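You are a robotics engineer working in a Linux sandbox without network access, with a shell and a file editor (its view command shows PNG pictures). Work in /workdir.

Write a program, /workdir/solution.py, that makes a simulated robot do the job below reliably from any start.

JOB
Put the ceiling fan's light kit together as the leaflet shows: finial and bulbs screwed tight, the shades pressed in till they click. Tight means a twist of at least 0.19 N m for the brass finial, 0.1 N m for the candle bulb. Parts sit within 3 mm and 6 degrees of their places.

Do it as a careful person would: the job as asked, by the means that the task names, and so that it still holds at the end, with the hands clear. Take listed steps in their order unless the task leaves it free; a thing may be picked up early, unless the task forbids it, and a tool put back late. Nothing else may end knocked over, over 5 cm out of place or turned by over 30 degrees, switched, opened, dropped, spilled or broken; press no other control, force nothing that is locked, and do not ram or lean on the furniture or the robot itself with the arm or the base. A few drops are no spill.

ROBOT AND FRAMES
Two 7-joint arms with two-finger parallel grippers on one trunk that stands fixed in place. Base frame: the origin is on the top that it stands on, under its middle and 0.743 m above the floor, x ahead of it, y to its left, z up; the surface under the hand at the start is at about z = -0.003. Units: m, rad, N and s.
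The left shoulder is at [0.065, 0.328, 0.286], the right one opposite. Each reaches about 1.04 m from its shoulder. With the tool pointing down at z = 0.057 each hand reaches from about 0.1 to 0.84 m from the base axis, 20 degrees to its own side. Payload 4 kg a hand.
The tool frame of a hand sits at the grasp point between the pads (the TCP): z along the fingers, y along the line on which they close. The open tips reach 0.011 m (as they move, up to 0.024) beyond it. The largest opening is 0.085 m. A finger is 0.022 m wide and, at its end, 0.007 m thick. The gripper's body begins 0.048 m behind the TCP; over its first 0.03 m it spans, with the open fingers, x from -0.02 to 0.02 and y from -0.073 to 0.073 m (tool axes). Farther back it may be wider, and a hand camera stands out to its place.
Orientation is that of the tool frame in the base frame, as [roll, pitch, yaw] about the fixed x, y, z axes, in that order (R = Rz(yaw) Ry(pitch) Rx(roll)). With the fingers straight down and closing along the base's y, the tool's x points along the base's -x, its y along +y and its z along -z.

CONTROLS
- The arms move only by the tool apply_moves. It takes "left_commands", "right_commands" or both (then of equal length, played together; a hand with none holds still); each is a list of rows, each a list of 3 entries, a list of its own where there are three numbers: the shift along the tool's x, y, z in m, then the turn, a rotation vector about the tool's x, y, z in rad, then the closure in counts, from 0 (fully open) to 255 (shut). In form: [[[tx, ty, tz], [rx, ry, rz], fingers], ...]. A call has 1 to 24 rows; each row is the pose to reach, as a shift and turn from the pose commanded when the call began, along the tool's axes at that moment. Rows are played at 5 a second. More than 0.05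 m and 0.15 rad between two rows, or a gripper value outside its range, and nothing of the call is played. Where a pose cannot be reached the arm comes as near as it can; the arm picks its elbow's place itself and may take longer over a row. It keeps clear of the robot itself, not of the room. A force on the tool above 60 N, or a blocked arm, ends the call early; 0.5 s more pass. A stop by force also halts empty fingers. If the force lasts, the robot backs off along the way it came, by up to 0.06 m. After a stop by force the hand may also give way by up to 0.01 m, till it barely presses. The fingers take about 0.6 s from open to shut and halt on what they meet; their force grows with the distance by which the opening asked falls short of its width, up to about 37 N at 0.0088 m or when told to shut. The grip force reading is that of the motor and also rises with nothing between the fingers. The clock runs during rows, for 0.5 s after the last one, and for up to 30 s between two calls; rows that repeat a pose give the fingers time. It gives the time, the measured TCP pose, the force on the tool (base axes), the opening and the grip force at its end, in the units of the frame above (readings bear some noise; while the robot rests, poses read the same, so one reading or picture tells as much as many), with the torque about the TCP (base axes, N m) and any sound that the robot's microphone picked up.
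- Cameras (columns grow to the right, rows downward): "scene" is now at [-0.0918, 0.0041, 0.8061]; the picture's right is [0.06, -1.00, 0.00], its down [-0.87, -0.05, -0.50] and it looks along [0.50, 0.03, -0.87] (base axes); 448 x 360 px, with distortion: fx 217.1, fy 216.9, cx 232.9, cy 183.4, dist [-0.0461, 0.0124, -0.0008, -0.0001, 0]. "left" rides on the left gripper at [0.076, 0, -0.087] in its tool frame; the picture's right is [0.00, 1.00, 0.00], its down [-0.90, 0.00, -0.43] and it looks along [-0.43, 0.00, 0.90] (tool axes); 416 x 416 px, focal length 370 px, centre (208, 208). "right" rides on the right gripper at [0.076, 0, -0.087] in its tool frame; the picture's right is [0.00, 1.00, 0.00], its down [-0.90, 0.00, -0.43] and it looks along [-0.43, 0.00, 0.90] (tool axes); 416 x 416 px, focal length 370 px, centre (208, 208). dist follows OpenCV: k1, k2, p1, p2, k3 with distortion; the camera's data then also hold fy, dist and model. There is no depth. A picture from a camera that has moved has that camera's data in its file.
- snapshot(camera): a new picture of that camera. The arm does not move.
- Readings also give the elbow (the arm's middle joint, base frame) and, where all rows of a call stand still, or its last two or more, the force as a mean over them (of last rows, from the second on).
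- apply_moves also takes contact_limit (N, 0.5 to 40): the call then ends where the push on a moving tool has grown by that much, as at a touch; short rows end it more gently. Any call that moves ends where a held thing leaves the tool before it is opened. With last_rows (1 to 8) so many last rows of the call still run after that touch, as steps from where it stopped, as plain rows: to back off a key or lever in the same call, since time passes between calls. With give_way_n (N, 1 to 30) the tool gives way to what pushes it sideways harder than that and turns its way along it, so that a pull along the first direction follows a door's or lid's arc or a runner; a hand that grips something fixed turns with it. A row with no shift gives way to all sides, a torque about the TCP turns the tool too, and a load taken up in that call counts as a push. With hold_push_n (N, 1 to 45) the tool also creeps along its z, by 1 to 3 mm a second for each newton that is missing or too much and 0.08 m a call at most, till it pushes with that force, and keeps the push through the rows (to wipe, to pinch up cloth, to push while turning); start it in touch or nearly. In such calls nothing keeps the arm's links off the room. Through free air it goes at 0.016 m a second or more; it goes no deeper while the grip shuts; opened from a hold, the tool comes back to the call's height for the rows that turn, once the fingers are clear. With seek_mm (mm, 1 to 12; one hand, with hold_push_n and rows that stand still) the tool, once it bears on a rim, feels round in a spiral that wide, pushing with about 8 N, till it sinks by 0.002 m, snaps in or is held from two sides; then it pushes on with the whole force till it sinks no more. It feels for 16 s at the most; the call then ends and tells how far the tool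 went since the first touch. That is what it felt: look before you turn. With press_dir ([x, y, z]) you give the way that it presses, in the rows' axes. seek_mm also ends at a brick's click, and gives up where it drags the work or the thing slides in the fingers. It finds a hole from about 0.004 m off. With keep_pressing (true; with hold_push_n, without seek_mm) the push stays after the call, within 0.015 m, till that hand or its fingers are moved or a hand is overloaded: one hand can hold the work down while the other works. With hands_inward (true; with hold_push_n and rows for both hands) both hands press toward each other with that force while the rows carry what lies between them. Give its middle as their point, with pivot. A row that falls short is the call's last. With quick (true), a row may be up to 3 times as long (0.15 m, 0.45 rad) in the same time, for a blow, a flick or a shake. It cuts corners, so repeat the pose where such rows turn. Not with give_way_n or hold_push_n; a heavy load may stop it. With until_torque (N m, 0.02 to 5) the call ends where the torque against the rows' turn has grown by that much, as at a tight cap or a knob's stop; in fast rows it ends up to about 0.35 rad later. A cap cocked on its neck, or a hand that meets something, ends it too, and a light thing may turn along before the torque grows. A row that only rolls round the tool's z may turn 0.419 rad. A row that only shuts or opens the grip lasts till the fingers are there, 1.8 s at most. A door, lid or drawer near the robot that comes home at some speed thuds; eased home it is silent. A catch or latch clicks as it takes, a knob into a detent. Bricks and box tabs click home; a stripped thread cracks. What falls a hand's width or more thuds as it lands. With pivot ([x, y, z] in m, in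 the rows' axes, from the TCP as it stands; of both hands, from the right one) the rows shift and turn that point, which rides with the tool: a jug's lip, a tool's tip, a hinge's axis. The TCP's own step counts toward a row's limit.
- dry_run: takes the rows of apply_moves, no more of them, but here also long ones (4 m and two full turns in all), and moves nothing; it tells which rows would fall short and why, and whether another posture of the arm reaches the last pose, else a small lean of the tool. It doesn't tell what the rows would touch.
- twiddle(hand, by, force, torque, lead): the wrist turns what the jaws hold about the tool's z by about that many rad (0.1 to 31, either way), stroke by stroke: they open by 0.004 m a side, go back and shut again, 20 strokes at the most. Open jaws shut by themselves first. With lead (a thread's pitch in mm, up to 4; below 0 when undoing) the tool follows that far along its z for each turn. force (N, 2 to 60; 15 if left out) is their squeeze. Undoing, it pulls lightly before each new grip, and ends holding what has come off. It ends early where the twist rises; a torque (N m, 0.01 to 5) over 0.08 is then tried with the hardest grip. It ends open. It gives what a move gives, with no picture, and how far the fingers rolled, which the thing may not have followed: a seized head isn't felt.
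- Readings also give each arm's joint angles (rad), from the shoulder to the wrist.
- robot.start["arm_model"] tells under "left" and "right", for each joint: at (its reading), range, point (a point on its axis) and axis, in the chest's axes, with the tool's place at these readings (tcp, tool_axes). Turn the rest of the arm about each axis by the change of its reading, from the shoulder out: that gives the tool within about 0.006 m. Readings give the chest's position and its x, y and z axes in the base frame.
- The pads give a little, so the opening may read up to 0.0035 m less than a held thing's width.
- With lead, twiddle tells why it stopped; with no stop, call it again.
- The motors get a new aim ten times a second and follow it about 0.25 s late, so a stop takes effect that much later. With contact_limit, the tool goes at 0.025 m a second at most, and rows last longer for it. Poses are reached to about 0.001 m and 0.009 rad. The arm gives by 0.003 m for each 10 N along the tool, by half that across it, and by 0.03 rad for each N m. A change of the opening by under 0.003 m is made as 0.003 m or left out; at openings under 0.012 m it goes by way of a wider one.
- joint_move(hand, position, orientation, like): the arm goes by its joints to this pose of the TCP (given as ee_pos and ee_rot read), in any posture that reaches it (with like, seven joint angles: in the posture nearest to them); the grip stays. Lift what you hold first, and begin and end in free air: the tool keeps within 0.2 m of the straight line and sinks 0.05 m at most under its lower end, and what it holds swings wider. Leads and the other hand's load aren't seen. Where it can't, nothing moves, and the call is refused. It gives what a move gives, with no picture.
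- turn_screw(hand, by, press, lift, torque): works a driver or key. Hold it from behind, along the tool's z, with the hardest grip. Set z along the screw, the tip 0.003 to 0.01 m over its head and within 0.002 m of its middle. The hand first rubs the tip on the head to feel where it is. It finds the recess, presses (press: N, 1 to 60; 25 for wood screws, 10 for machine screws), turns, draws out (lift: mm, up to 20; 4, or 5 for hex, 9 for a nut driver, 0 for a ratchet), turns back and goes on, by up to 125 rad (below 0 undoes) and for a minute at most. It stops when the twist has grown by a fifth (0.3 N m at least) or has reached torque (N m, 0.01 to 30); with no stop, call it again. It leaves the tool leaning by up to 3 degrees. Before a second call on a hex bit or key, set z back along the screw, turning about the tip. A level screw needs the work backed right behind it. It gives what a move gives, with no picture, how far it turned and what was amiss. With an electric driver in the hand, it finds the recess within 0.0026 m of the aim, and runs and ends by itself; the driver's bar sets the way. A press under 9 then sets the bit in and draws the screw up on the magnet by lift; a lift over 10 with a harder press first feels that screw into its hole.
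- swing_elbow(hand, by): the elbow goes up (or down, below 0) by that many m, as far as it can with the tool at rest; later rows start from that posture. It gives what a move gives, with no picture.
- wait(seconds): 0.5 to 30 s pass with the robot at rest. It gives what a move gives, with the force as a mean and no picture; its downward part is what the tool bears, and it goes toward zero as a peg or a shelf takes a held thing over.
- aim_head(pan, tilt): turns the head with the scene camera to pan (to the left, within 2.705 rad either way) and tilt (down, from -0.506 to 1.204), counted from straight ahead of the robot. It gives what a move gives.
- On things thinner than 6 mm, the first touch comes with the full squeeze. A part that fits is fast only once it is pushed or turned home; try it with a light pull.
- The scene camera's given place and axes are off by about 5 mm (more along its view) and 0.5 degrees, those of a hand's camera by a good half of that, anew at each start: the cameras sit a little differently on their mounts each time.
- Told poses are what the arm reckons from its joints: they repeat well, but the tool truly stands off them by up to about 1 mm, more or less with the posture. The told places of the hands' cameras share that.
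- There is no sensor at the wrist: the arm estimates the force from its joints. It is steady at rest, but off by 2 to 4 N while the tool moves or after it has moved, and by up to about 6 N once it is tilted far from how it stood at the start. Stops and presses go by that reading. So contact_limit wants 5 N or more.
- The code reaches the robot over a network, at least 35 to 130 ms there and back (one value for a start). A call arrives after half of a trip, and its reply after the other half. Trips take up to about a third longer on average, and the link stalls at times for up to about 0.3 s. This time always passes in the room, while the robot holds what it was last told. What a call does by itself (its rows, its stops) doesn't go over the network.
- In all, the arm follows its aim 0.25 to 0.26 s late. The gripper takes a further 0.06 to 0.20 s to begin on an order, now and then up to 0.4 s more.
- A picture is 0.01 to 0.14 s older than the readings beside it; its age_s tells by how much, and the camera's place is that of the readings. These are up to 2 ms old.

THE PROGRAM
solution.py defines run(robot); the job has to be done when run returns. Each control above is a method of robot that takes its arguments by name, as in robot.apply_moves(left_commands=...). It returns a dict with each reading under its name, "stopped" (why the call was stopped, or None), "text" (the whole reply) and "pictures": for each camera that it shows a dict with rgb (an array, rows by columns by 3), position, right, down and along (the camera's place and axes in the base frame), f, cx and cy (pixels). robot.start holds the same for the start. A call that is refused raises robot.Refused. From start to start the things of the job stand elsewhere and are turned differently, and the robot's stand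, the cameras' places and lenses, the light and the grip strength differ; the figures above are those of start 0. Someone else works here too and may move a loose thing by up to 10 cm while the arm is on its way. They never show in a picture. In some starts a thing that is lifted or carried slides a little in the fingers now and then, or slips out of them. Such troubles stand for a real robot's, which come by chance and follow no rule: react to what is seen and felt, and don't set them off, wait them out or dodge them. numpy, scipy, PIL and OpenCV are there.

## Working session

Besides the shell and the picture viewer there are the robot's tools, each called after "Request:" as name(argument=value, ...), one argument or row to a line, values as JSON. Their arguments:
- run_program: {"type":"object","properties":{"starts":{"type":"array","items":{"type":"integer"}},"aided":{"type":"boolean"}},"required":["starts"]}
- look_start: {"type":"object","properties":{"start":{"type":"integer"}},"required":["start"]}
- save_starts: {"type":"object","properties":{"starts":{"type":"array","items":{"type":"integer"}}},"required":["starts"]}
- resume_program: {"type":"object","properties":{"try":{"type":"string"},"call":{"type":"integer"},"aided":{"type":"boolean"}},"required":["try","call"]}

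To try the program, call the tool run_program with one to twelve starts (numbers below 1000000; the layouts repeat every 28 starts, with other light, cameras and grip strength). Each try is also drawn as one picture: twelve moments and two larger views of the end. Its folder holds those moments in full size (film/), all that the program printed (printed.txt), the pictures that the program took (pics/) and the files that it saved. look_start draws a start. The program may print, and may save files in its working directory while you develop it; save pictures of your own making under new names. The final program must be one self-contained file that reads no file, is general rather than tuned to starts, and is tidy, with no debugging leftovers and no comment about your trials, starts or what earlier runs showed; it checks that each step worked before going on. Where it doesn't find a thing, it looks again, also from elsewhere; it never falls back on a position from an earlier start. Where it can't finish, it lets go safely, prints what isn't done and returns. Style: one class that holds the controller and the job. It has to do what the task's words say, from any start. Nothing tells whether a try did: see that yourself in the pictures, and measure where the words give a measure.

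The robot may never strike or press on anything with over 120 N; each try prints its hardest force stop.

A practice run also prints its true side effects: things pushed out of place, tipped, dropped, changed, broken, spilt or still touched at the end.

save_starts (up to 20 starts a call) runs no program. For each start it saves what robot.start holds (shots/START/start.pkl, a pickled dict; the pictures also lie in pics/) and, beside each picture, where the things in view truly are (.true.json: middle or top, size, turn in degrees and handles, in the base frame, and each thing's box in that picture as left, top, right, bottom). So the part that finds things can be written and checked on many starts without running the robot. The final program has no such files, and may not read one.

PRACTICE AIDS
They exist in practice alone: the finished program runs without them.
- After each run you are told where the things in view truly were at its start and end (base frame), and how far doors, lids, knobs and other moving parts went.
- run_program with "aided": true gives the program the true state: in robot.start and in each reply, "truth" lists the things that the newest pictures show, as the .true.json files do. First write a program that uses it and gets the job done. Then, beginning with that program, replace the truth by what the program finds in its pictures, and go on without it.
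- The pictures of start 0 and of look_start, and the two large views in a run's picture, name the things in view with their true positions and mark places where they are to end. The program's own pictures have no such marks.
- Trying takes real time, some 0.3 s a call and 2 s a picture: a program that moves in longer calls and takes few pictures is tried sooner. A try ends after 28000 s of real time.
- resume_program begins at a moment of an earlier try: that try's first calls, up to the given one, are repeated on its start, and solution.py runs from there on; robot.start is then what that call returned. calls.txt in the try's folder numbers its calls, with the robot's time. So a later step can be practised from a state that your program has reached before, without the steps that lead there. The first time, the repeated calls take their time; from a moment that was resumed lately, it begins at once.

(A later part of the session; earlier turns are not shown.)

```bash
cd /workdir && cat src/a_head.py src/b_arm.py
```

```text
"""Puts a ceiling fan's light kit together: cover, finial, four bulbs, four shades.

Every part is a solid of revolution, and is found by matching its outline to the edges in
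the hands' pictures. One hand fetches a part and sets it in while the other watches. Then
one hand holds the fitter while the other screws, or a hand presses till the click.
"""
import contextlib
import itertools
from types import SimpleNamespace as Record

import cv2
import numpy as np
from scipy.sparse.csgraph import dijkstra
from scipy.spatial.distance import cdist
from scipy.spatial.transform import Rotation

HANDS = ('left', 'right')
OTHER = {'left': 'right', 'right': 'left'}
UP = np.array([0.0, 0.0, 1.0])
DOWN_AXES = np.array([[0.0, 1, 0], [1, 0, 0], [0, 0, -1]])
NO_BALLS = np.zeros((0, 4))

# Sections as (radius, height) in mm for a kit of scale 1, from below outward, up and inward.
SECTION = {name: np.array(points) / 1000 for name, points in {
    'hub': [(0, 0), (66.1, 0), (66.1, 6.9), (51.7, 12), (51.7, 37.5), (44.4, 47.7), (4, 47.7), (4, 83.7),
            (0, 83.7)],
    'cup': [(0, 39), (26.2, 39), (26.2, 53.7), (23.9, 53.7), (22.2, 50.8), (22.2, 41), (10.8, 41),
            (10.8, 63.7), (5.9, 63.7), (5.9, 48), (0, 48)],
    'cover': [(5, 0), (35.9, 0), (35.9, 2.9), (33, 6), (16.9, 11), (16.9, 21.7), (5.2, 21.7), (5.2, 0)],
    'finial': [(0, 13), (4.6, 13), (4.6, 0), (12.9, 0), (12.9, 21.3), (11.7, 26.9), (8.3, 31.9),
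               (3.9, 34.9), (0, 34.9)],
    'bulb': [(0, 0), (5.4, 0), (5.4, 14.9), (8.8, 14.9), (14, 26.8), (15.6, 37), (16, 47.9), (15.3, 59.7),
             (10.8, 74.9), (3.7, 85.8), (0, 85.8)],
    'shade': [(18, 0), (21.2, 0), (21.2, 15.4), (28, 24.3), (33.9, 34.6), (36.9, 62.3), (43.4, 83.8),
              (39.6, 83.8), (34.5, 62), (31, 34), (17.8, 15), (17.8, 0)],
    'holder': [(6, 0), (13.5, 0), (13.5, 16.4), (6.1, 16.4), (6.1, 0)],
    'column': [(0, 0), (47, 0), (47, 170), (70, 230), (70, 330), (0, 330)],
    'mast': [(0, 0), (62, 0), (62, 25), (45, 30), (45, 250), (20, 900), (0, 900)],
}.items()}
CUP_CIRCLE = 0.0942
SHADE_MOUTH = 0.0396
HOLDERS = np.array([(x, y, 0.0057) for x in (-0.0365, 0.0365) for y in (-0.0605, 0.015)])
# The leaflet on its stand and the bulbs' board: the corners of the face, and the section across x.
FACE = {'leaflet': np.array([(-0.21, 0, 0.003), (0.21, 0, 0.003), (0.21, -0.148, 0.26), (-0.21, -0.148, 0.26)]),
        'board': np.array([(-1, -1, 1), (1, -1, 1), (1, 1, 1), (-1, 1, 1)]) * (0.08, 0.125, 0.006)}
PRISM = {'leaflet': np.array([(0, 0), (-0.152, 0.265), (-0.195, 0), (0, 0)]),
         'board': np.array([(-1, -1), (1, -1), (1, 1), (-1, 1), (-1, -1)]) * (0.125, 0.006)}

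# The leaflet's steps: each kind of part with its seats, the stud (None) or the cups.
SEATS = {'cover': [None], 'finial': [None], 'bulb': range(4), 'shade': range(4)}
# How high over the fitter's foot a part's lower end is: where it first may touch, on the
# seat's rim, dropped in, and home.
RISE = {'cover': Record(top=0.0837, rim=0.056, dropped=0.0477, home=0.0477),
        'finial': Record(top=0.0837, rim=0.0837, dropped=0.0788, home=0.0694),
        'bulb': Record(top=0.0637, rim=0.0637, dropped=0.0554, home=0.049),
        'shade': Record(top=0.135, rim=0.052, dropped=0.0432, home=0.0422)}
THREAD = {'finial': 0.0015, 'bulb': 0.0025}
# Ways to grip a part: where the pads meet it (radius, heights), how thick it is there, how these faces
# flare off its axis, how much wider the fingers come, and by how many degrees the hand leans.
LEANS = (0, 20, 35, 45, 55, 65, 75, 90, 105, 120, 135, 150)
GRIPS = {'cover': [Record(out=0, ups=[0.0175], width=0.0338, flare=0, slack=0.009, leans=(0, 15, 30, 45))],
         'finial': [Record(out=0, ups=[0.014], width=0.0258, flare=0, slack=0.006, leans=LEANS),
                    Record(out=0, ups=[0.0175], width=0.0349, flare=np.pi / 2, slack=0.007, leans=[0])],
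         'bulb': [Record(out=0, ups=[0.048, 0.04, 0.056], width=0.032, flare=0, slack=0.005, leans=LEANS)],
         'shade': [Record(out=0.0383, ups=[0.073], width=0.004, flare=0.245, slack=0.016, leans=range(-60, 61, 15)),
                   Record(out=0, ups=[0.052], width=0.073, flare=0, slack=0.008, leans=LEANS[4:])]}
# Places on a pad: across it, and back from the finger's tip.
PAD_SPOTS = np.array([(0, 0.005), (0, 0.0065), (0, 0.008), (0, 0.011), (0, 0.015), (0.003, 0.008),
                      (-0.003, 0.008), (0.0045, 0.0065), (-0.0045, 0.0065), (0.006, 0.005), (-0.006, 0.005)])

# How far a first guess may be off along and about a thing's own axes, in m and rad.
SPREAD = {'fitter': [0.01, 0.01, 0.001, 0, 0, 0.1], 'leaflet': [0.02, 0.02, 0.002, 0, 0, 0.1],
          'board': [0.01, 0.01, 0.001, 0, 0, 0.05], 'cover': [0.005, 0.005, 0.004, 0.05, 0.05, 0],
          'finial': [0.004, 0.004, 0.004, 0.2, 0.2, 0], 'bulb': [0.005, 0.005, 0.005, 0.2, 0.2, 0],
          'shade': [0.005, 0.005, 0.004, 0.1, 0.1, 0]}
# How far from a thing's middle its colour is taken, and the ranges of its share of blue and its lightness.
COLOUR = {'fitter': (0.025, (0, 0.66), (35, 255)), 'leaflet': (0.08, (0.55, 1), (35, 255)),
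          'board': (0.06, (0, 1), (0, 170)), 'cover': (0.022, (0, 0.6), (35, 255)),
          'finial': (0.008, (0, 0.6), (35, 255)), 'bulb': (0.007, (0.7, 1), (130, 255)),
          'shade': (0.02, (0, 0.5), (35, 255))}
# The share of an outline that must lie on edges: for a fit to need no bettering, for a thing
# to count as found, and for one to count as still there.
SURE, SEEN, FAINT = 0.62, 0.45, 0.35
# Where each hand first looks over the work place, and at which slopes.
AHEAD = (0.5, 0, 0)
SURVEY = {'left': [(AHEAD, 1.25), ((0.5, -0.15, 0.1), 1.05)], 'right': [(AHEAD, 1.25), ((0.5, 0.15, 0.1), 1.05)]}
# With y counted the way that the leaflet faces: where to look for parts, and where the ground that these
# looks show begins, is well in view, and ends.
SEARCH_SPOTS = np.array([(0.2, 0.2), (0.8, 0.2), (0.5, 0.05), (0.82, 0.38), (0.8, -0.1), (0.2, -0.1),
                         (0.42, 0.35), (0, 0.16), (0, -0.16)])
SEEN_GROUND = (-0.36, -0.28, 0.55, 0.7)

OPEN = 0.085  # the hand's largest opening
PADS = 48  # so many of a hand's balls stand for the fingers' ends
KNUCKLE = (0.019, 0.041)  # where a finger meets a shade's rim: out from the pad, back from the tip
ROOM = 0.025  # clearance that an arm keeps on its way
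ALOFT = 0.27  # height that an arm keeps over ground that it has not seen
CEILING = 0.65  # height under which detours stay
BACK = 0.06  # distance from which a hand comes straight in, and to which it draws back
CARRY = 0.165  # height at which a part's lower end is brought over the fitter
TOUCH = 7  # push that counts as a touch, N
HARDEST = 44  # push at which a shade that has not clicked is left off, N
TIGHT = 0.45  # torque read at the wrist at which a thread is tight, N m
STROKE = 5.0  # turn of the wrist between two grips, rad
CRAMPED = -25  # worth under which a way to take a part leaves the fingers too little room
ROLL = 0.015  # how far a lying bulb may roll by itself
TUCKED = np.array([0, -0.75, 0, 2.2, 0, 1.35, 0])  # a folded arm, which swings round in little room
JOINT_WEIGHTS = np.array([1, 1, 1, 0.7, 0.35, 0.4, 0.15])  # how much each joint's turn moves the hand
CAMERA_AT = np.array([0.076, 0, -0.087])
CAMERA_AXES = np.array([[0, -0.9026, -0.4305], [1, 0, 0], [0, -0.4305, 0.9026]])


def unit(v):
    return v / (np.linalg.norm(v, axis=-1, keepdims=True) + 1e-12)


def turn(vector):
    return Rotation.from_rotvec(vector).as_matrix()


def rotation_vector(matrix):
    return Rotation.from_matrix(matrix).as_rotvec()


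def level(angle):
    return np.stack([np.cos(angle), np.sin(angle), np.zeros_like(angle, float)], -1)


def frame(z, x):
    """Axes with the given z, and with x as near to the given one as can be."""
    z = unit(z)
    x = unit(x - z * (z @ x))
    return np.column_stack([x, np.cross(z, x), z])


def around(count):
    return np.arange(count) * 2 * np.pi / count


def spins(count):
    return turn(np.outer(around(count), UP))


def righting(axis):
    """The shortest turn that sets an axis upright."""
    return turn(unit(np.cross(axis, UP)) * np.arccos(np.clip(axis[2], -1, 1)))


def tilts(axis):
    """Turns that raise an axis a little, lower it, and set it end for end."""
    return np.outer([0.4, -0.4, np.pi], unit(np.cross(axis, UP)))


def beyond(polygon, x, y):
    """How far points lie outside a polygon; below zero inside. A side at x = 0 may be left out."""
    (x0, y0), (dx, dy) = polygon[:-1].T[..., None], np.diff(polygon, axis=0).T[..., None]
    x, y = x - x0, y - y0
    share = np.clip((x * dx + y * dy) / (dx * dx + dy * dy), 0, 1)
    crossings = np.sum(((y < 0) != (y < dy)) & ((x * dy < y * dx) == (dy > 0)), 0)
    return np.sqrt(np.min((x - share * dx) ** 2 + (y - share * dy) ** 2, 0)) * (1 - 2 * (crossings % 2))


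def apart(balls, others):
    """How far each ball (x, y, z, radius) keeps clear of the other balls."""
    batches = np.array_split(balls.reshape(-1, 4), 1 + balls.size // 4000)
    gap = np.concatenate([(cdist(batch[:, :3], others[:, :3]) - others[:, 3]).min(1) for batch in batches])
    return gap.reshape(balls.shape[:-1]) - balls[..., 3]


def tip_reach(width):
    """How far the finger tips reach beyond the TCP at this opening."""
    return np.sqrt(0.0571 ** 2 - (width / 2 - 0.0054) ** 2) - 0.0324


def hand_balls(width):
    """Balls (x, y, z, radius in the tool frame) that stand for a hand; the pads come first."""
    tip, half = tip_reach(width), width / 2
    balls = [(x, side * (half + 0.0035), tip - z, 0.0035) for side in (-1, 1)
             for x in (-0.008, 0, 0.008) for z in (0.003, 0.011, 0.019, 0.027, 0.035)]
    balls += [(x, side * (half + 0.01), tip - z, 0.0035) for side in (-1, 1)
              for x in (-0.005, 0, 0.005) for z in (0.009, 0.016, 0.023)]
    for side in (-1, 1):
        balls += [(0, side * (half + 0.011), tip - 0.036, 0.011),
                  (0, side * (half + 0.018), tip - 0.052, 0.017),
                  (0, side * (0.04 + width / 6), -0.068, 0.022)]
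    return np.array(balls + [(0, 0, -0.076, 0.028), (0, 0, -0.11, 0.045), (0, 0, -0.16, 0.047),
                             (0.076, 0, -0.095, 0.033), (0.055, 0, -0.13, 0.03)])


class LightKit:
    """The controller and the job. A step that goes wrong raises RuntimeError and is tried anew."""

    def __init__(self, robot):
        self.robot, self.now = robot, robot.start
        self.arms = {hand: self.stretched_arm(hand) for hand in HANDS}
        self.closure = {hand: 0 for hand in HANDS}
        self.held = {hand: None for hand in HANDS}
        self.claimed = {hand: NO_BALLS for hand in HANDS}
        self.trail = {hand: [] for hand in HANDS}
        self.mount = {hand: np.zeros(6) for hand in HANDS}
        self.scale, self.table, self.floor = 1.0, 0.0, ALOFT
        self.facing = 1  # whether the leaflet faces along y or against it
        self.fixed = [self.thing('mast', np.zeros(3), np.eye(3))]
        self.fixed += [self.thing('column', arm.base * [1, 1, 0], np.eye(3)) for arm in self.arms.values()]
        self.fitter, self.leaflet, self.loose, self.mounted, self.done = None, None, [], {}, set()
        self.hints = []  # where things were last seen before they went missing
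        self.phantoms = []  # where a closer look did not bear a thing out
        self.foiled = []  # where, and from which side, the fingers did not get round a part
        self.clicked, self.settled = False, False
        self.tries, self.vain_searches = 0, 0
        self.random = np.random.default_rng(0)

    # ------------------------------------------------------------------ readings and moves

    def call(self, control, **arguments):
        """Runs a control, keeps its readings and listens for a click; tells why it was stopped, if it was."""
        self.now = getattr(self.robot, control)(**arguments)
        self.clicked |= any(word in str(self.now.get('heard')) for word in ('snap', 'click'))
        return self.now['stopped']

    def pose(self, hand):
        return np.array(self.now[hand + '_ee_pos']), Rotation.from_euler('xyz', self.now[hand + '_ee_rot']).as_matrix()

    def joints(self, hand):
        return np.array(self.now[hand + '_joint angles'])

    def opening(self, hand):
        return self.now[hand + '_gripper_width']

    def play(self, hand, shifts, twists, **limits):
        rows = [[shift.tolist(), twist.tolist(), self.closure[hand]] for shift, twist in zip(shifts, twists)]
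        return self.call('apply_moves', **{hand + '_commands': rows}, **limits)

    def grip(self, hand, width):
        closure = int(np.clip(round(255 * (1 - width / OPEN)), 0, 255))
        if closure != self.closure[hand]:
            self.closure[hand] = closure
            self.play(hand, np.zeros((2, 3)), np.zeros((2, 3)))

    def move(self, hand, p, R, step=0.03, **limits):
        """Takes the tool straight to a pose; with limits, tells whether they stopped it."""
        here, axes = self.pose(hand)
        shift, twist = axes.T @ (p - here), rotation_vector(axes.T @ R)
        count = int(np.clip(np.ceil(max(np.linalg.norm(shift) / step, np.linalg.norm(twist) / 0.12)), 1, 24))
        shares = np.arange(1, count + 1)[:, None] / count
        stopped = self.play(hand, shares * shift, shares * twist, **limits)
        self.check_move(hand, None if limits else stopped)
        return stopped

    def check_move(self, hand, stopped):
        self.check_grip(hand)
        if stopped:
            raise RuntimeError(f'the {hand} arm was stopped: {stopped}')

    def check_grip(self, hand):
        """Tells by the opening that a part is still held; a lost one is later sought near the hand."""
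        part = self.held[hand]
        width = part.grip.width * self.scale if part else 0
        if part and not max(width - 0.011, 0.0015) < self.opening(hand) < width + 0.007:
            self.held[hand] = None
            self.hints.append(self.pose(hand)[0])
            raise RuntimeError(f'the {part.kind} is not between the fingers')

    # ------------------------------------------------------------------ the arms' geometry

    def stretched_arm(self, hand):
        """An arm's joint axes and links with all its joints at zero, when it points straight up."""
        model = {key: np.array(value) for key, value in self.now['arm_model'][hand].items()}
        points = np.vstack([model['point'], model['tcp']])
        R, axes, links = np.eye(3), [], []
        for at, axis, link in zip(model['at'], model['axis'], np.diff(points, axis=0)):
            R = R @ turn(-at * axis)
            axes.append(np.round(R @ axis))
            links.append(R @ link)
        return Record(base=model['point'][0] + self.now['chest position'], axes=np.array(axes),
                      links=np.array(links), tool=R @ model['tool_axes'].T, ranges=model['range'])

    def links(self, hand, q):
        """For each posture, the places of the joints and the TCP, and the tool's axes."""
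        arm = self.arms[hand]
        R, points = np.eye(3), [np.tile(arm.base, (len(q), 1))]
        for angles, axis, link in zip(q.T, arm.axes, arm.links):
            R = R @ turn(np.outer(angles, axis))
            points.append(points[-1] + R @ link)
        return np.stack(points, 1), R @ arm.tool

    def postures(self, hand, p, R):
        """For each pose, the two postures with the elbow up: the wrist bent one way and the other."""
        arm = self.arms[hand]
        neck, upper, fore, wrist = np.add.reduceat(arm.links[:, 2], [0, 1, 3, 5])
        x, y, z = (p - wrist * R[..., 2] - arm.base - neck * UP).T
        elbow = np.arccos(np.clip((x * x + y * y + z * z - upper ** 2 - fore ** 2) / (2 * upper * fore), -1, 1))
        swing = np.arctan2(y, x)
        lean = np.arctan2(np.hypot(x, y), z) - np.arctan2(fore * np.sin(elbow), upper + fore * np.cos(elbow))
        rest = turn(np.outer(-lean - elbow, [0, 1, 0])) @ turn(np.outer(-swing, UP)) @ R @ arm.tool.T
        return arm.axes.sum(1) * np.array([
            np.column_stack([swing, lean, 0 * x, elbow, np.arctan2(way * rest[:, 1, 2], way * rest[:, 0, 2]),
                             way * np.arccos(np.clip(rest[:, 2, 2], -1, 1)),
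                             np.arctan2(way * rest[:, 2, 1], -way * rest[:, 2, 0])]) for way in (1, -1)])

    def leeway(self, hand, q):
        """How far each posture keeps from the joints' ends and from a stretched elbow."""
        low, high = self.arms[hand].ranges.T
        return np.minimum(np.minimum(q - low, high - q).min(-1), q[..., 3] - 0.25)

    def arm_balls(self, hand, q, width, load=None):
        """For each posture, balls that stand for the hand, what it holds and the arm."""
        joints, R = self.links(hand, q)
        local = hand_balls(width)
        for section, p, axes in self.solids(load) if load else []:
            skin = (section[:, :1, None] * level(around(6)) + section[:, 1:, None] * UP).reshape(-1, 3)
            local = np.vstack([local, np.column_stack([p + skin @ axes.T, np.full(len(skin), 0.004)])])
        points, radii = [joints[:, 7:] + np.einsum('nij,bj->nbi', R, local[:, :3])], [local[:, 3]]
        for first, last, shares, sizes in ((1, 3, (0.42, 0.6, 0.8, 1), (0.06, 0.055, 0.07, 0.08)),
                                           (3, 5, (0.25, 0.5, 0.75, 1), (0.065, 0.05, 0.05, 0.065)),
                                           (5, 7, (0.17, 0.33), (0.055, 0.045))):
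            points.append(joints[:, [first]] + np.array(shares)[:, None] * (joints[:, [last]] - joints[:, [first]]))
            radii.append(sizes)
        return np.dstack([np.hstack(points), np.tile(np.concatenate(radii), (len(q), 1))])

    def standing_balls(self, hand, load=None):
        return self.arm_balls(hand, self.joints(hand)[None], self.opening(hand), load)[0]

    def clearance(self, hand, q, width, load=None, alone=False):
        """For each posture, how far each ball keeps from the room, the things and, unless alone, the other arm."""
        balls, joints = self.arm_balls(hand, q, width, load), self.links(hand, q)[0]
        ground = np.interp(self.facing * balls[..., 1], SEEN_GROUND, [ALOFT, self.floor, self.floor, ALOFT])
        gap = np.minimum(self.gaps(balls, self.things()), balls[..., 2] - balls[..., 3] - ground)
        upper_arm = np.linspace(joints[:, 1], joints[:, 3], 6, axis=1)
        gap[:, -1] = np.minimum(gap[:, -1], np.linalg.norm(upper_arm - joints[:, 7:], axis=2).min(1) - 0.135)
        if not alone:
            other = np.vstack([self.standing_balls(OTHER[hand], self.held[OTHER[hand]]), self.claimed[OTHER[hand]]])
            gap = np.minimum(gap, apart(balls, other) - 0.01)
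        return gap

    def stances(self, hand, stops, R, width, alone=True, overlap=0.0):
        """Rates tool axes with which the hand is to pass straight through some stops.

        Gives for each the posture at its first stop, and its merit: 0 at best, and minus
        infinity where it can't be done. The pads may seem to overlap things by that much.
        """
        q = np.array([self.postures(hand, np.broadcast_to(p, (len(R), 3)), R) for p in stops])
        leeway = self.leeway(hand, q).min(0)
        able = (leeway > 0.12) & (np.ptp(q, axis=0).max(-1) < 1.2)
        merit = np.full(able.shape, -np.inf)
        if able.any():
            gap = np.min([self.clearance(hand, at[able], width, alone=alone) for at in q], 0)
            clear = (gap[:, :PADS].min(1) > -overlap) & (gap[:, PADS:].min(1) > 0.001)
            merit[able] = np.where(clear, 100 * (gap[:, PADS + 7:].min(1) - ROOM), -np.inf)
        merit -= 5 * np.maximum(0.5 - leeway, 0) + 10 * np.maximum(0.4 - np.abs(q[..., 5]).min(0), 0)
        merit -= 0.5 * np.linalg.norm((q[0] - self.joints(hand)) * JOINT_WEIGHTS, axis=-1)
        behind_mast = -np.sign(self.arms[hand].base[1]) * self.arms[hand].axes[0, 2] * q[0, ..., 0] > 1.75
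        merit -= 20 * behind_mast
        return q[0][merit.argmax(0), np.arange(len(R))], merit.max(0)

    # ------------------------------------------------------------------ ways through the air

    def route(self, hand, goal, room):
        """Postures through which the arm gets to the goal with that much room to spare, if any; a load stays low."""
        def gaps(q):
            return self.clearance(hand, q, self.opening(hand), self.held[hand])

        def toll(one, two):
            """What a leg costs extra for staying near things after it has left a tight end."""
            count = 3 + int(np.abs((nodes[one] - nodes[two]) * JOINT_WEIGHTS).sum() / 0.04)
            gap, gain = gaps(np.linspace(nodes[one], nodes[two], count)), 0.002 * np.arange(count)[:, None]
            first, last = (np.minimum(end, max(end.min(), 0)) for end in gap[[0, -1]])
            wanted = np.minimum(np.minimum(first + gain, last + gain[::-1]), room) - 0.004
            return 200 * max((wanted - gap).max(), 0) if (gap > wanted.min(0)).all() else np.inf

        ends = np.array([self.joints(hand), goal])
        joints, R = self.links(hand, ends)
        vias = [self.postures(hand, joints[:, 7] + lift * UP - back * R[..., 2], R).reshape(-1, 7)
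                for lift, back in ((0.05, 0), (0.12, 0), (0.22, 0), (0.03, 0.07), (0.1, 0.1))]
        vias.append(np.linspace(*ends, 150) + self.random.normal(size=(150, 7)) * [0.4, 0.35, 0, 0.35, 0.5, 0.5, 0.7])
        vias.append(ends * [1, 0, 0, 0, 0, 0, 1] + TUCKED * self.arms[hand].axes.sum(1))
        vias = np.vstack(vias + self.trail[hand][-12:])
        vias = vias[(self.leeway(hand, vias) > 0.1) & (self.links(hand, vias)[0][:, 7, 2] < CEILING)]
        nodes = np.vstack([ends, vias[gaps(vias).min(1) > room - 0.004]])
        lofty = 4 * np.maximum(self.links(hand, nodes)[0][:, 7, 2] - ALOFT, 0) * bool(self.held[hand])
        costs, checked = cdist(nodes * JOINT_WEIGHTS, nodes * JOINT_WEIGHTS) + 0.2 + lofty + lofty[:, None], set()
        for _ in range(1200):
            lengths, onward = dijkstra(costs, indices=1, return_predecessors=True)
            if np.isinf(lengths[0]):
                break
            path = [0]
            while path[-1] != 1 and (path[-1], onward[path[-1]]) in checked:
                path.append(onward[path[-1]])
            if path[-1] == 1:
                return list(nodes[path[1:]])
            one, two = path[-1], onward[path[-1]]
            costs[one, two] = costs[two, one] = costs[one, two] + toll(one, two)
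            checked |= {(one, two), (two, one)}
        return []

    def swing(self, hand, goal, halvings=4):
        """Moves the joints evenly to a posture, in legs on which the tool goes nearly straight.

        With a load the legs are short, so that it isn't swung wide. Tells whether the arm got
        there: the robot may refuse a leg, or end it in another posture.
        """
        q = np.linspace(self.joints(hand), goal, 9)
        joints, R = self.links(hand, q)
        tcp = joints[:, 7]
        sinks = min(tcp[0, 2], tcp[-1, 2]) - tcp[:, 2].min()
        strays = np.linalg.norm(tcp - np.linspace(tcp[0], tcp[-1], 9), axis=1).max()
        short = not self.held[hand] or np.ptp(q, axis=0).max() < 0.5
        if not halvings or short and sinks < 0.035 and strays < 0.15:
            with contextlib.suppress(self.robot.Refused):
                stopped = self.call('joint_move', hand=hand, position=tcp[-1].tolist(), like=goal.tolist(),
                                    orientation=Rotation.from_matrix(R[-1]).as_euler('xyz').tolist())
                self.check_move(hand, stopped)
                return np.abs(self.joints(hand) - goal).max() < 0.5
        return halvings > 0 and self.swing(hand, q[4], halvings - 1) and self.swing(hand, goal, halvings - 1)

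    def travel(self, hand, goals, merits=(0.0,)):
        """Goes to the best of the postures to which there is a way, and tells which that is."""
        for room in np.linspace(ROOM, ROOM / 2, 6) if np.isfinite(merits).any() else []:
            choice = int(np.argmax(merits))
            way = self.route(hand, goals[choice], room)
            self.trail[hand] += way
            if way and all(self.swing(hand, posture) for posture in way):
                return choice
            merits = merits - 8 * np.exp(-4 * np.sum(((goals - goals[choice]) * JOINT_WEIGHTS) ** 2, 1))
        raise RuntimeError(f'there is no clear way for the {hand} arm')

    def park(self, hand, patient=True):
        """Takes an arm up and out to its own side; where its way is barred, the other arm goes first."""
        arm = self.arms[hand]
        rest = np.array([0.55 * np.sign(arm.base[1]), -0.1, 0, 1.5, 0, 1.6, 0]) * arm.axes.sum(1)
        rest[6] = np.clip(self.joints(hand)[6], -2, 2)
        self.claimed[hand] = NO_BALLS
        if np.abs(self.joints(hand) - rest).max() > 0.2:
            if patient and not self.route(hand, rest, ROOM):
                self.park(OTHER[hand], patient=False)
            self.travel(hand, rest[None])
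```

```bash
cd /workdir && cat src/c_see.py
```

```text
    # ------------------------------------------------------------------ shapes

    def thing(self, kind, p, R):
        return Record(kind=kind, p=np.array(p, float), R=R, score=0.0)

    def things(self, but=None):
        return [t for t in self.fixed + self.loose + [self.fitter, self.leaflet] if t is not None and t is not but]

    def scale_of(self, thing):
        return 1 if thing.kind in ('column', 'mast', 'leaflet') else self.scale

    def height(self, kind):
        return SECTION[kind][:, 1].max() * self.scale if kind in SECTION else 0.012 if kind == 'board' else 0.1

    def radius(self, kind):
        return SECTION[kind][:, 0].max() * self.scale

    def middle(self, thing):
        return thing.p + thing.R[:, 2] * self.height(thing.kind) / 2

    def seat(self, index, rise=0.0, fitter=None):
        """A point on the axis of cup 0 to 3, or of the stud (None), in the kit's own scale."""
        fitter = fitter or self.fitter
        out = 0 if index is None else CUP_CIRCLE * level(index * np.pi / 2)
        return fitter.p + fitter.R @ (out + rise * UP) * self.scale

    def solids(self, thing):
        """The solids of revolution, as (section, origin, axes), that make up a thing."""
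        if thing.kind == 'fitter':
            parts = [('hub', None, 0)] + [('cup', k, 0) for k in range(4)]
            parts += [(kind, k, rise) for (kind, k), rise in self.mounted.items()]
            return [(SECTION[kind] * self.scale, self.seat(k, rise, thing), thing.R)
                    for kind, k, rise in parts]
        if thing.kind == 'board':
            return [(SECTION['holder'] * self.scale, thing.p + thing.R @ at * self.scale, thing.R) for at in HOLDERS]
        return [(SECTION[thing.kind] * self.scale_of(thing), thing.p, thing.R)] if thing.kind in SECTION else []

    def seated(self, kind, index):
        return self.thing(kind, self.seat(index, self.mounted[kind, index]), self.fitter.R)

    def load(self, hand):
        """What a hand holds, in the base frame."""
        (p, R), part = self.pose(hand), self.held[hand]
        return self.thing(part.kind, p + R @ part.p, R @ part.R)

    @staticmethod
    def as_held(part, p, R, grip):
        return Record(kind=part.kind, p=R.T @ (part.p - p), R=R.T @ part.R, grip=grip)

    def marks(self, thing):
        """A few points spread over a thing, to tell how well it is in sight."""
        if thing.kind == 'fitter':
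            return np.array([self.seat(index, 0.06, thing) for index in (None, 0, 1, 2, 3)])
        if thing.kind == 'board':
            return thing.p + (0.065 * level(around(8)) + 0.02 * UP) @ thing.R.T
        axis = np.linspace(thing.p, 2 * self.middle(thing) - thing.p, 3)
        return (axis[:, None] + 0.7 * self.radius(thing.kind) * level(around(5)) @ thing.R.T).reshape(-1, 3)

    def gaps(self, balls, things):
        """How far each ball keeps clear of the things, up to ROOM."""
        if balls.size > 80000:
            return np.concatenate([self.gaps(half, things) for half in np.array_split(balls, 2)])
        points, radii = balls[..., :3].reshape(-1, 3), balls[..., 3].ravel()
        gap = np.full(len(points), ROOM)
        for thing in things:
            if thing.kind in FACE:
                local = (points - thing.p) @ thing.R / self.scale_of(thing)
                near = np.flatnonzero(local[:, 2] < PRISM[thing.kind][:, 1].max() + radii + ROOM)
                x, y, z = local[near].T
                ways = np.array([np.abs(x) - FACE[thing.kind][1, 0], beyond(PRISM[thing.kind], y, z)])
                away = np.linalg.norm(np.maximum(ways, 0), axis=0) + np.minimum(ways.max(0), 0)
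                gap[near] = np.minimum(gap[near], away - radii[near] - 0.01 * (thing.kind == 'leaflet'))
            for section, p, R in self.solids(thing):
                near = np.flatnonzero(cdist([p], points)[0] < np.hypot(*section.T).max() + radii + ROOM)
                x, y, h = ((points[near] - p) @ R).T
                gap[near] = np.minimum(gap[near], beyond(section, np.hypot(x, y), h) - radii[near])
        return gap.reshape(balls.shape[:-1])

    def cones(self, things):
        """All faces of the things: origins, axes, and the section's first and last points."""
        rows = [np.hstack([np.tile(np.r_[p, R[:, 2]], (len(section) - 1, 1)), section[:-1], section[1:]])
                for thing in things for section, p, R in self.solids(thing)]
        return np.split(np.vstack(rows + [np.zeros((0, 10))]), [3, 6, 8], axis=1)

    def outline(self, thing, eye, spacing):
        """Points on the contours and creases of a thing as seen from eye, with their tangents."""
        points, tangents = [], []
        if thing.kind in FACE:
            corners = thing.p + self.scale_of(thing) * FACE[thing.kind] @ thing.R.T
            sides = np.roll(corners, -1, 0) - corners
            points, tangents = [corners + share * sides for share in np.linspace(0.03, 0.97, 20)], [unit(sides)] * 20
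        for section, p, R in self.solids(thing):
            local = R.T @ (eye - p)
            away, bearing = np.hypot(*local[:2]), np.arctan2(local[1], local[0])
            steps = np.diff(section, axis=0)
            dr, dh = unit(steps).T
            swing, base = dh * away, -dh * section[:-1, 0] - dr * (local[2] - section[:-1, 1])
            for i, (r, h) in enumerate(section[:-1]):
                if abs(base[i]) < swing[i]:
                    count = int(np.ceil(np.hypot(*steps[i]) / spacing))
                    along = section[i] + (np.arange(count)[:, None] + 0.5) / count * steps[i]
                    for out in level(bearing + np.array([-1, 1]) * np.arccos(-base[i] / swing[i])):
                        plane = np.array([out, UP]) @ R.T
                        points.append(p + along @ plane)
                        tangents.append(np.tile([dr[i], dh[i]] @ plane, (count, 1)))
                if i == 0:
                    continue
                angles = around(max(8, int(2 * np.pi * r / spacing)))
                before, after = (swing[i - 1:i + 1, None] * np.cos(angles) + base[i - 1:i + 1, None]) > 0
                bend = np.arctan2(dr[i - 1] * dh[i] - dh[i - 1] * dr[i], dr[i - 1] * dr[i] + dh[i - 1] * dh[i])
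                angles = bearing + angles[(before != after) & (bend > 0) | before & after & (bend > 0.75)]
                points.append(p + (r * level(angles) + h * UP) @ R.T)
                tangents.append(level(angles + np.pi / 2) @ R.T)
        return np.vstack(points), np.vstack(tangents)

    def hidden(self, points, eye, things, balls):
        """Which of the points the things or the balls hide from the eye."""
        rays = unit(eye - points)
        far = np.linalg.norm(eye - points, axis=1)[:, None]
        to_ball = balls[:, :3] - points[:, None]
        t = np.einsum('pbk,pk->pb', to_ball, rays)
        missed = np.sum(to_ball ** 2, 2) - t ** 2
        hit = ((missed < (balls[:, 3] + 0.002) ** 2) & (t > 0) & (t < far)).any(1)
        origin, axis, first, last = self.cones(things)
        dr, dh = unit(last - first).T
        start = points[:, None] - origin
        h0, h1 = np.einsum('pck,ck->pc', start, axis), rays @ axis.T
        xx, xd, dd = np.sum(start ** 2, 2) - h0 ** 2, np.einsum('pck,pk->pc', start, rays) - h0 * h1, 1 - h1 ** 2
        e0, e1 = dh * first[:, 0] + dr * (h0 - first[:, 1]), dr * h1
        a, b = dh ** 2 * dd - e1 ** 2, dh ** 2 * xd - e0 * e1
        square = e0 ** 2 * dd - 2 * e0 * e1 * xd + e1 ** 2 * xx - dh ** 2 * (xx * dd - xd ** 2)
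        for sign in (-1, 1):
            t = (sign * np.abs(dh) * np.sqrt(np.abs(square)) - b) / (a + 1e-15)
            r = np.sqrt(np.abs(xx + 2 * t * xd + t * t * dd)) - first[:, 0]
            h = h0 + t * h1 - first[:, 1]
            along = r * dr + h * dh
            hit |= ((np.abs(r * dh - h * dr) < 1e-6) & (along > 0) & (t > 0.003) & (t < far)
                    & (along < np.linalg.norm(last - first, axis=1))).any(1)
        return hit

    # ------------------------------------------------------------------ pictures

    def snap(self, hand):
        """A view: a hand's picture made ready for edge finding, with its camera's data."""
        picture = self.robot.snapshot(camera=hand)['pictures'][hand]
        rgb = cv2.GaussianBlur(picture['rgb'].astype(np.float32), (0, 0), 0.8)
        at = np.array(picture['position'])
        balls = np.vstack([self.standing_balls(hand) for hand in HANDS])
        balls = balls[np.linalg.norm(balls[:, :3] - at, axis=1) > balls[:, 3] + 0.02]
        return Record(hand=hand, rgb=rgb, image=np.log(rgb + 40), ridges=None, balls=balls, at=at,
                      f=picture['f'], centre=np.array([picture['cx'], picture['cy']]) - 0.5,
                      axes=np.column_stack([picture[k] for k in ('right', 'down', 'along')]))

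    def eye(self, view):
        mount = self.mount[view.hand]
        return view.at + view.axes @ mount[:3], view.axes @ turn(mount[3:])

    def project(self, view, points):
        eye, axes = self.eye(view)
        local = (points - eye) @ axes
        return local[..., :2] / np.maximum(local[..., 2:], 0.01) * view.f + view.centre

    @staticmethod
    def inside(view, pixels):
        return ((pixels > 2) & (pixels < np.array(view.rgb.shape[1::-1]) - 3)).all(-1)

    @staticmethod
    def sample(image, pixels):
        return cv2.remap(image, pixels.astype(np.float32), None, cv2.INTER_LINEAR,
                         borderMode=cv2.BORDER_REPLICATE)

    def contour(self, thing, view, others, pitch=5):
        """The outline's points that a view shows: in space, in pixels, and their normals there."""
        eye = self.eye(view)[0]
        points, tangents = self.outline(thing, eye, pitch * np.linalg.norm(eye - self.middle(thing)) / view.f)
        pixels = self.project(view, points)
        normals = unit(self.project(view, points + 1e-4 * tangents) - pixels)[:, ::-1] * [1, -1]
        seen = self.inside(view, pixels)
        seen[seen] = ~self.hidden(points[seen], eye, [thing] + [t for t in others if t is not thing], view.balls)
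        return points[seen], pixels[seen], normals[seen]

    def edges(self, view, pixels, normals, reach):
        """How far along each normal the likeliest edge lies, and how clear it is (0 to 1)."""
        steps = np.arange(-np.ceil(reach) - 1, np.ceil(reach) + 1.1, 0.5)
        line = pixels[:, None] + steps[:, None] * normals[:, None]
        side = normals[:, None, ::-1] * [1, -1]
        left, right = self.sample(view.image, line - side), self.sample(view.image, line + side)
        both = (left + right) / 2
        slope = np.linalg.norm(both[:, 2:] - both[:, :-2], axis=2)
        askew = np.linalg.norm(right - left, axis=2)[:, 2:-2] / 2
        before, peak, after = slope[:, :-2], slope[:, 1:-1], slope[:, 2:]
        clear = np.maximum(peak - 1.5 * askew - 0.005, 0) * (peak >= before) * (peak >= after)
        clear /= clear + 0.025
        best = np.arange(len(pixels)), np.argmax(clear * np.exp(-0.5 * (steps[2:-2] / reach) ** 2), 1)
        shift = 0.25 * (before - after)[best] / np.minimum((before - 2 * peak + after)[best], -1e-6)
        return steps[2:-2][best[1]] + np.clip(shift, -0.25, 0.25), clear[best]

    def match(self, thing, views, others):
        """The share of a thing's outline that lies on edges in the views."""
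        marks = [np.zeros(6)]
        for view in views:
            _, pixels, normals = self.contour(thing, view, others, 3)
            if len(pixels):
                once = np.unique(np.round(pixels / 2.5), axis=0, return_index=True)[1]
                slack = 0.8 + 0.0007 * view.f / np.linalg.norm(view.at - thing.p)
                off, clear = self.edges(view, pixels[once], normals[once], slack)
                marks.append(clear * np.exp(-0.5 * (off / slack) ** 2))
        return float(np.concatenate(marks).mean())

    def fit(self, free, views, others, widest=6, calibrate=False):
        """Moves things till their outlines lie on the views' edges.

        free pairs each thing with how far it is likely to be off along and about its own axes.
        Edges are sought within widest pixels at first, then ever nearer. Each view may be off a
        little as a whole, since the arm is: the views are given back trued. With calibrate, the
        cameras' mounts and the kit's scale are fitted too.
        """
        things = [thing for thing, _ in free]
        others = things + [t for t in others if all(t is not u for u in things)]
        first_view, first_mount = 6 * len(free), 6 * len(free) + 3 * len(views)
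        loose = np.r_[np.ravel([spread for _, spread in free]), np.full(3 * len(views), 0.0005),
                      np.r_[np.tile([0.003, 0.003, 0.006, 0.006, 0.006, 0.006], 2), 0.04] * calibrate]
        moved = np.zeros(len(loose))
        if calibrate:
            moved[first_mount:] = np.r_[self.mount['left'], self.mount['right'], self.scale - 1] / loose[first_mount:]
        views = [Record(**vars(view)) for view in views]
        for reach in [r for r in (10, 8, 7, 6, 4, 3, 2, 1.5) if r <= widest]:
            rows, offs, weights = [], [], []
            for (i, thing), (j, view) in itertools.product(enumerate(things), enumerate(views)):
                points, pixels, normals = self.contour(thing, view, others, 4)
                if not len(points):
                    continue
                off, clear = self.edges(view, pixels, normals, reach)
                eye, axes = self.eye(view)
                local = (points - eye) @ axes
                pull = np.column_stack([normals, -np.sum(normals * local[:, :2], 1) / local[:, 2]])
                pull *= view.f / local[:, 2:]
                world = pull @ axes.T
                row = np.zeros((len(points), len(loose)))
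                row[:, 6 * i:6 * i + 3] = world @ thing.R
                row[:, 6 * i + 3:6 * i + 6] = np.cross(points - self.middle(thing), world) @ thing.R
                row[:, first_view + 3 * j:first_view + 3 * j + 3] = -world
                k = first_mount + 6 * (view.hand == 'right')
                row[:, k:k + 6] = -np.hstack([pull, np.cross(local, pull)])
                row[:, -1] = np.sum(world * (points - thing.p), 1)
                rows.append(row * loose)
                offs.append(off)
                weights.append(clear)
            if not rows:
                break
            rows, offs, weights = np.vstack(rows), np.concatenate(offs), np.concatenate(weights)
            step = np.zeros(len(loose))
            for spread in np.array([1, 0.6, 0.4, 0.3, 0.3]) * reach:
                weighted = rows.T * (weights / (1 + ((offs - rows @ step) / spread) ** 2) ** 2 / reach)
                step = np.linalg.solve(weighted @ rows + np.eye(len(loose)), weighted @ offs - moved)
            moved += step
            step *= loose
            for thing, change in zip(things, step[:first_view].reshape(-1, 6)):
                middle = self.middle(thing) + thing.R @ change[:3]
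                thing.R = thing.R @ turn(change[3:])
                thing.p = thing.p + middle - self.middle(thing)
            for view, change in zip(views, step[first_view:first_mount].reshape(-1, 3)):
                view.at = view.at + change
            for hand, change in zip(HANDS, step[first_mount:-1].reshape(2, 6)):
                self.mount[hand] = self.mount[hand] + change
            self.scale *= 1 + step[-1]
        return views
```

```bash
cd /workdir && cat src/d_find.py
```

```text
    def refit(self, thing, views, others, twists=(), shifts=(), spread=None, least=SEEN):
        """Fits a thing from where it is taken to be, and from there turned or shifted; keeps the best."""
        middle, half = self.middle(thing), self.height(thing.kind) / 2
        trials = [self.thing(thing.kind, thing.p + shift, thing.R) for shift in (0, *shifts)]
        trials += [self.thing(thing.kind, middle - half * R[:, 2], R) for R in (turn(t) @ thing.R for t in twists)]
        others = [t for t in others if t is not thing]
        for trial in trials:
            trued = self.fit([(trial, spread or SPREAD[thing.kind])], views, others,
                             6 if thing.kind in SECTION else 10, calibrate=self.fitter is None)
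            trial.score = self.match(trial, trued, others)
        best = max(trials, key=lambda t: t.score)
        if best.score > least:
            vars(thing).update(vars(best))
        return best.score > least

    # ------------------------------------------------------------------ finding things

    def ridges(self, view):
        """For twelve directions, how clear an edge across that direction lies near each pixel."""
        if view.ridges is None:
            dx, dy = (cv2.Sobel(view.image, cv2.CV_32F, *order, scale=0.125) for order in ((1, 0), (0, 1)))
            slope = np.array([np.linalg.norm(dx * np.cos(a) + dy * np.sin(a), axis=2) for a in around(24)[:12]])
            clear = np.maximum(slope - 1.5 * np.roll(slope, 6, 0) - 0.005, 0).astype(np.float32)
            view.ridges = np.array([cv2.GaussianBlur(cv2.dilate(c / (c + 0.04), None), (0, 0), 1) for c in clear])
        return view.ridges

    def rests(self, kind):
        """The ways a thing may rest: the height of its middle over the table, and its axes."""
        half = self.height(kind) / 2
        if kind not in SECTION:
            alike = kind == 'fitter' and all(index is None for _, index in self.mounted)
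            return [(half, spins(120)[:30 if alike else 120])]
        rests = [(half + 0.005, [np.eye(3)])]
        for rise, slope in {'finial': [(0.016, 0)], 'shade': [(0.039, 0.2)],
                            'bulb': [(0.02, 0), (0.024, 0.45), (0.024, -0.45)]}.get(kind, []):
            rests.append((rise, [frame(level(a) + slope * UP, UP) for a in around(30)]))
        return rests

    def coloured_like(self, kind, view, middles):
        """Whether the view shows that kind's colour round these places; vain searches make it less strict."""
        spread, blues, lights = COLOUR[kind]
        pixels = self.project(view, middles[:, None] + spread * level(around(7)))
        rgb = self.sample(view.rgb, pixels)
        blue = np.percentile(rgb[..., 2] / (rgb.max(2) + 1), 85 if kind == 'leaflet' else 50, 1)
        light = np.percentile(rgb.max(2), 25 if kind == 'board' else 50, 1)
        amiss = np.abs(blue - np.clip(blue, *blues)) + np.abs(light - np.clip(light, *lights)) / 255
        return self.inside(view, pixels).all(1) & (amiss <= 0.05 * self.vain_searches)

    def guesses(self, kind, view, centre, span):
        """Poses near the centre in which a thing's outline meets the view's edges, best first."""
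        step = 0.003 if kind in SECTION else 0.006
        tile = np.stack(np.meshgrid(*[np.arange(-20, 20) * step] * 2, [0]), -1).reshape(-1, 3)
        count = int(np.ceil(span / (20 * step)))
        corners = (np.arange(count) - (count - 1) / 2) * 40 * step
        ridges, eye, found = self.ridges(view), self.eye(view)[0], []
        for x, y, (rise, turns) in itertools.product(corners, corners, self.rests(kind)):
            middle = np.array([centre[0] + x, centre[1] + y, self.table + rise])
            shifts = tile[self.coloured_like(kind, view, middle + tile)]
            for R in turns if len(shifts) else []:
                if kind == 'leaflet' and R[:, 1] @ (self.fitter.p - middle) < 0:
                    continue
                thing = self.thing(kind, middle - R[:, 2] * self.height(kind) / 2, R)
                points, tangents = self.outline(thing, eye, 0.008 if kind in ('fitter', 'board', 'shade') else 0.003)
                keep = np.flatnonzero(~self.hidden(points, eye, [thing], NO_BALLS))
                keep = keep[::max(1, len(keep) // (80 if kind in ('fitter', 'board') else 32))]
                along = self.project(view, points[keep] + 1e-4 * tangents[keep]) - self.project(view, points[keep])
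                way = np.round(np.arctan2(-along[:, 0], along[:, 1]) / np.pi * 12).astype(int) % 12
                pixels = self.project(view, points[keep] + shifts[:, None])
                seen = self.inside(view, pixels)
                pixels = ((pixels + 0.5) * seen[..., None]).astype(int)
                scores = np.mean(ridges[way, pixels[..., 1], pixels[..., 0]] * seen, 1)
                while scores.max() > 0.25:
                    best = shifts[scores.argmax()]
                    found.append((scores.max(), self.thing(kind, thing.p + best, R)))
                    scores[np.linalg.norm(shifts - best, axis=1) < 8 * step] = 0
        return [thing for _, thing in sorted(found, key=lambda pair: -pair[0])]

    def overlap(self, one, two):
        """Whether two things would have to share their room."""
        def core(thing):
            sizes = [(*section.max(0), p, R[:, 2]) for section, p, R in self.solids(thing)]
            return np.reshape([np.r_[p + share * h * axis, 0.6 * min(r, share * h, h - share * h)]
                               for r, h, p, axis in sizes for share in (0.3, 0.5, 0.7)], (-1, 4))
        if one.kind == two.kind and np.linalg.norm(self.middle(one) - self.middle(two)) < 0.025:
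            return True
        return any((self.gaps(core(a), [b]) < 0).any() for a, b in ((one, two), (two, one))
                   if a.kind != 'fitter' and {a.kind, b.kind} != {'board', 'bulb'})

    def in_sight(self, thing, view, others):
        marks = self.marks(thing)
        hidden = self.hidden(marks, view.at, [t for t in others if t is not thing], view.balls)
        return np.mean(self.inside(view, self.project(view, marks)) & ~hidden) > 0.55

    def find(self, kind, views, centre, span, known):
        """The things of a kind that the views show near the centre, besides the known ones."""
        tried, fitted = [], []
        for guess in itertools.chain(*itertools.zip_longest(*[self.guesses(kind, v, centre, span) for v in views])):
            if guess is None or len(fitted) >= 16:
                continue
            heading = guess.R[:, 2 if kind in SECTION else 0]
            if any(np.linalg.norm(self.middle(guess) - p) < 0.015 and heading @ z > 0.5 for p, z in tried):
                continue
            tried.append((self.middle(guess), heading))
            if not any(self.overlap(guess, other) for other in known):
                if self.refit(guess, views, known, least=0.8 * FAINT) and kind in SEATS:
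                    self.refit(guess, views, known, tilts(guess.R[:, 2]), least=FAINT)
                fitted.append(guess)
        found, least = [], FAINT if kind == 'leaflet' else SEEN - 0.03 * self.vain_searches
        for thing in sorted(fitted, key=lambda t: -t.score):
            doubts = sum(np.linalg.norm(self.middle(thing) - p) < 0.015 for p in self.phantoms)
            if thing.score > least + 0.06 * doubts and not any(self.overlap(thing, other) for other in known + found):
                shown = [self.coloured_like(kind, view, self.middle(thing)[None])[0] for view in views
                         if kind == 'leaflet' or self.in_sight(thing, view, known)]
                if shown and np.mean(shown) >= 0.5:
                    found.append(thing)
        return found

    # ------------------------------------------------------------------ looking

    def look(self, hands, marks, distance, slope, views=(), but=None):
        """A new view of the marks from about that distance and slope, and from a side not seen yet."""
        target = marks.mean(0)
        slopes = np.repeat([0.3, 0.55, 0.8, 1.05, 1.3], 20)
        ways = np.cos(slopes)[:, None] * level(np.tile(around(20), 5)) + np.outer(np.sin(slopes), UP)
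        worth = self.random.normal(0, 0.2, len(ways)) - 14 * (slopes - slope) ** 2
        for view in views:
            alike = ways @ unit(view.at - target)
            worth -= 6 * alike ** 2 + 20 * alike ** 12
        way, roll, farther = (grid.ravel() for grid in np.meshgrid(range(len(ways)), range(6), [1, 1.25, 1.6]))
        R = np.array([frame(-w, UP) for w in ways])[way] @ spins(12)[2 * roll + 1] @ CAMERA_AXES.T
        p = target + distance * farther[:, None] * ways[way] - R @ CAMERA_AT
        straddles = self.gaps(np.column_stack([p, np.full(len(p), 0.035)]), self.things()) < 0
        offers = []
        for hand in hands:
            balls = self.standing_balls(OTHER[hand])
            hidden = np.array([self.hidden(marks, target + distance * w, self.things(but), balls).mean() for w in ways])
            q, merit = self.stances(hand, [p], R, OPEN, alone=False, overlap=0.005 - ROOM)
            merit[straddles] = -np.inf
            offers.append((hand, q, merit + (worth - 12 * hidden)[way] - 6 * (farther - 1)))
        hand, q, merit = max(offers, key=lambda offer: offer[2].max())
        self.travel(hand, q, merit)
        self.grip(hand, OPEN)
        return self.snap(hand)

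    def look_twice(self, hands, marks, distance, slope, but=None):
        first = self.look(hands, marks, distance, slope, but=but)
        return [first, self.look([first.hand], marks, distance, slope, [first], but)]

    def free_hands(self):
        return [hand for hand in HANDS if not self.held[hand]]

    def lacking(self, kind):
        """How many things of a kind are not accounted for."""
        known = [t.kind for t in self.loose + list(self.held.values()) if t] + [k for k, _ in self.mounted]
        return len(SEATS.get(kind, [None])) - known.count(kind)

    def review(self, views, centre, span):
        """Brings the list of loose things up to date with what the views show."""
        for thing in list(self.loose):
            if all(self.in_sight(thing, view, self.things()) for view in views):
                self.confirm(thing, views)
        for kind in ('board', 'cover', 'shade', 'bulb', 'board', 'finial'):
            if self.lacking(kind):
                self.loose += self.find(kind, views, centre, span, self.things())[:self.lacking(kind)]

    def confirm(self, thing, views, twists=()):
        """Fits a loose thing to new views and tells whether it is there; if not, it is struck off."""
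        there = self.refit(thing, views, self.things(), twists)
        if not there:
            self.forget(thing)
            self.phantoms.append(self.middle(thing))
        return there

    def forget(self, thing):
        self.loose = [t for t in self.loose if t is not thing]
        self.hints.append(thing.p)

    def search(self, kinds, hints=(), shift=0):
        """Looks at the hints and then over the table, spot by spot, till all things of these kinds are found."""
        for spot in [*hints, *(SEARCH_SPOTS * [1, self.facing] + shift)]:
            if not any(self.lacking(kind) for kind in kinds):
                return
            centre = np.r_[spot[:2], self.table]
            distance = max(0.47 - 0.02 * self.tries, 0.37)
            views = self.look_twice(self.free_hands(), centre + 0.12 * level(around(8)), distance, 1.35)
            self.review(views, centre, 0.24)
            self.park(views[0].hand)

    def find_one(self, kind, views, centre, span):
        for thing in self.find(kind, views, centre, span, self.fixed):
            return thing
        raise RuntimeError(f'the {kind} is not to be seen')

    def get_ready(self):
        """Finds the fitter, the leaflet and the parts, and trues both cameras on the fitter."""
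        for hand in HANDS:
            p, R = self.pose(hand)
            self.move(hand, np.r_[p[:2], max(p[2], ALOFT + 0.09)], R)
        for hand in sorted(HANDS, key=lambda each: -abs(self.pose(each)[0][1])):
            self.park(hand)
        self.fitter, self.leaflet, self.floor, views = None, None, ALOFT, []
        for hand, sights in SURVEY.items():
            views += [self.look([hand], self.random.normal(spot, 0.05, (8, 3)), 0.78, slope) for spot, slope in sights]
            self.park(hand)
        self.fitter = self.find_one('fitter', views[::2], AHEAD, 0.36 if self.tries else 0.24)
        self.fit([(self.fitter, [0.01, 0.01, 0.006, 0, 0, 0.1])], views, self.fixed, 10, calibrate=True)
        self.leaflet = self.find_one('leaflet', views, self.fitter.p, 0.36)
        self.facing, self.floor = np.sign(self.leaflet.R[1, 1]), 0.09
        for hand in HANDS:
            for distance, slope in ((0.33, 0.6), (0.24, 1.3), (0.27, 0.7)):
                views.append(self.look([hand], self.marks(self.fitter), distance, slope,
                                       [view for view in views[4:] if view.hand == hand], self.fitter))
            self.park(hand)
        self.fit([(self.fitter, [0.01, 0.01, 0.01, 0, 0, 0.1])], views, self.fixed, 10, calibrate=True)
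        if self.match(self.fitter, views, self.fixed) < SEEN:
            raise RuntimeError('the views of the fitter do not agree')
        self.table = self.floor = self.fitter.p[2]
        self.search(['board', *SEATS])
```

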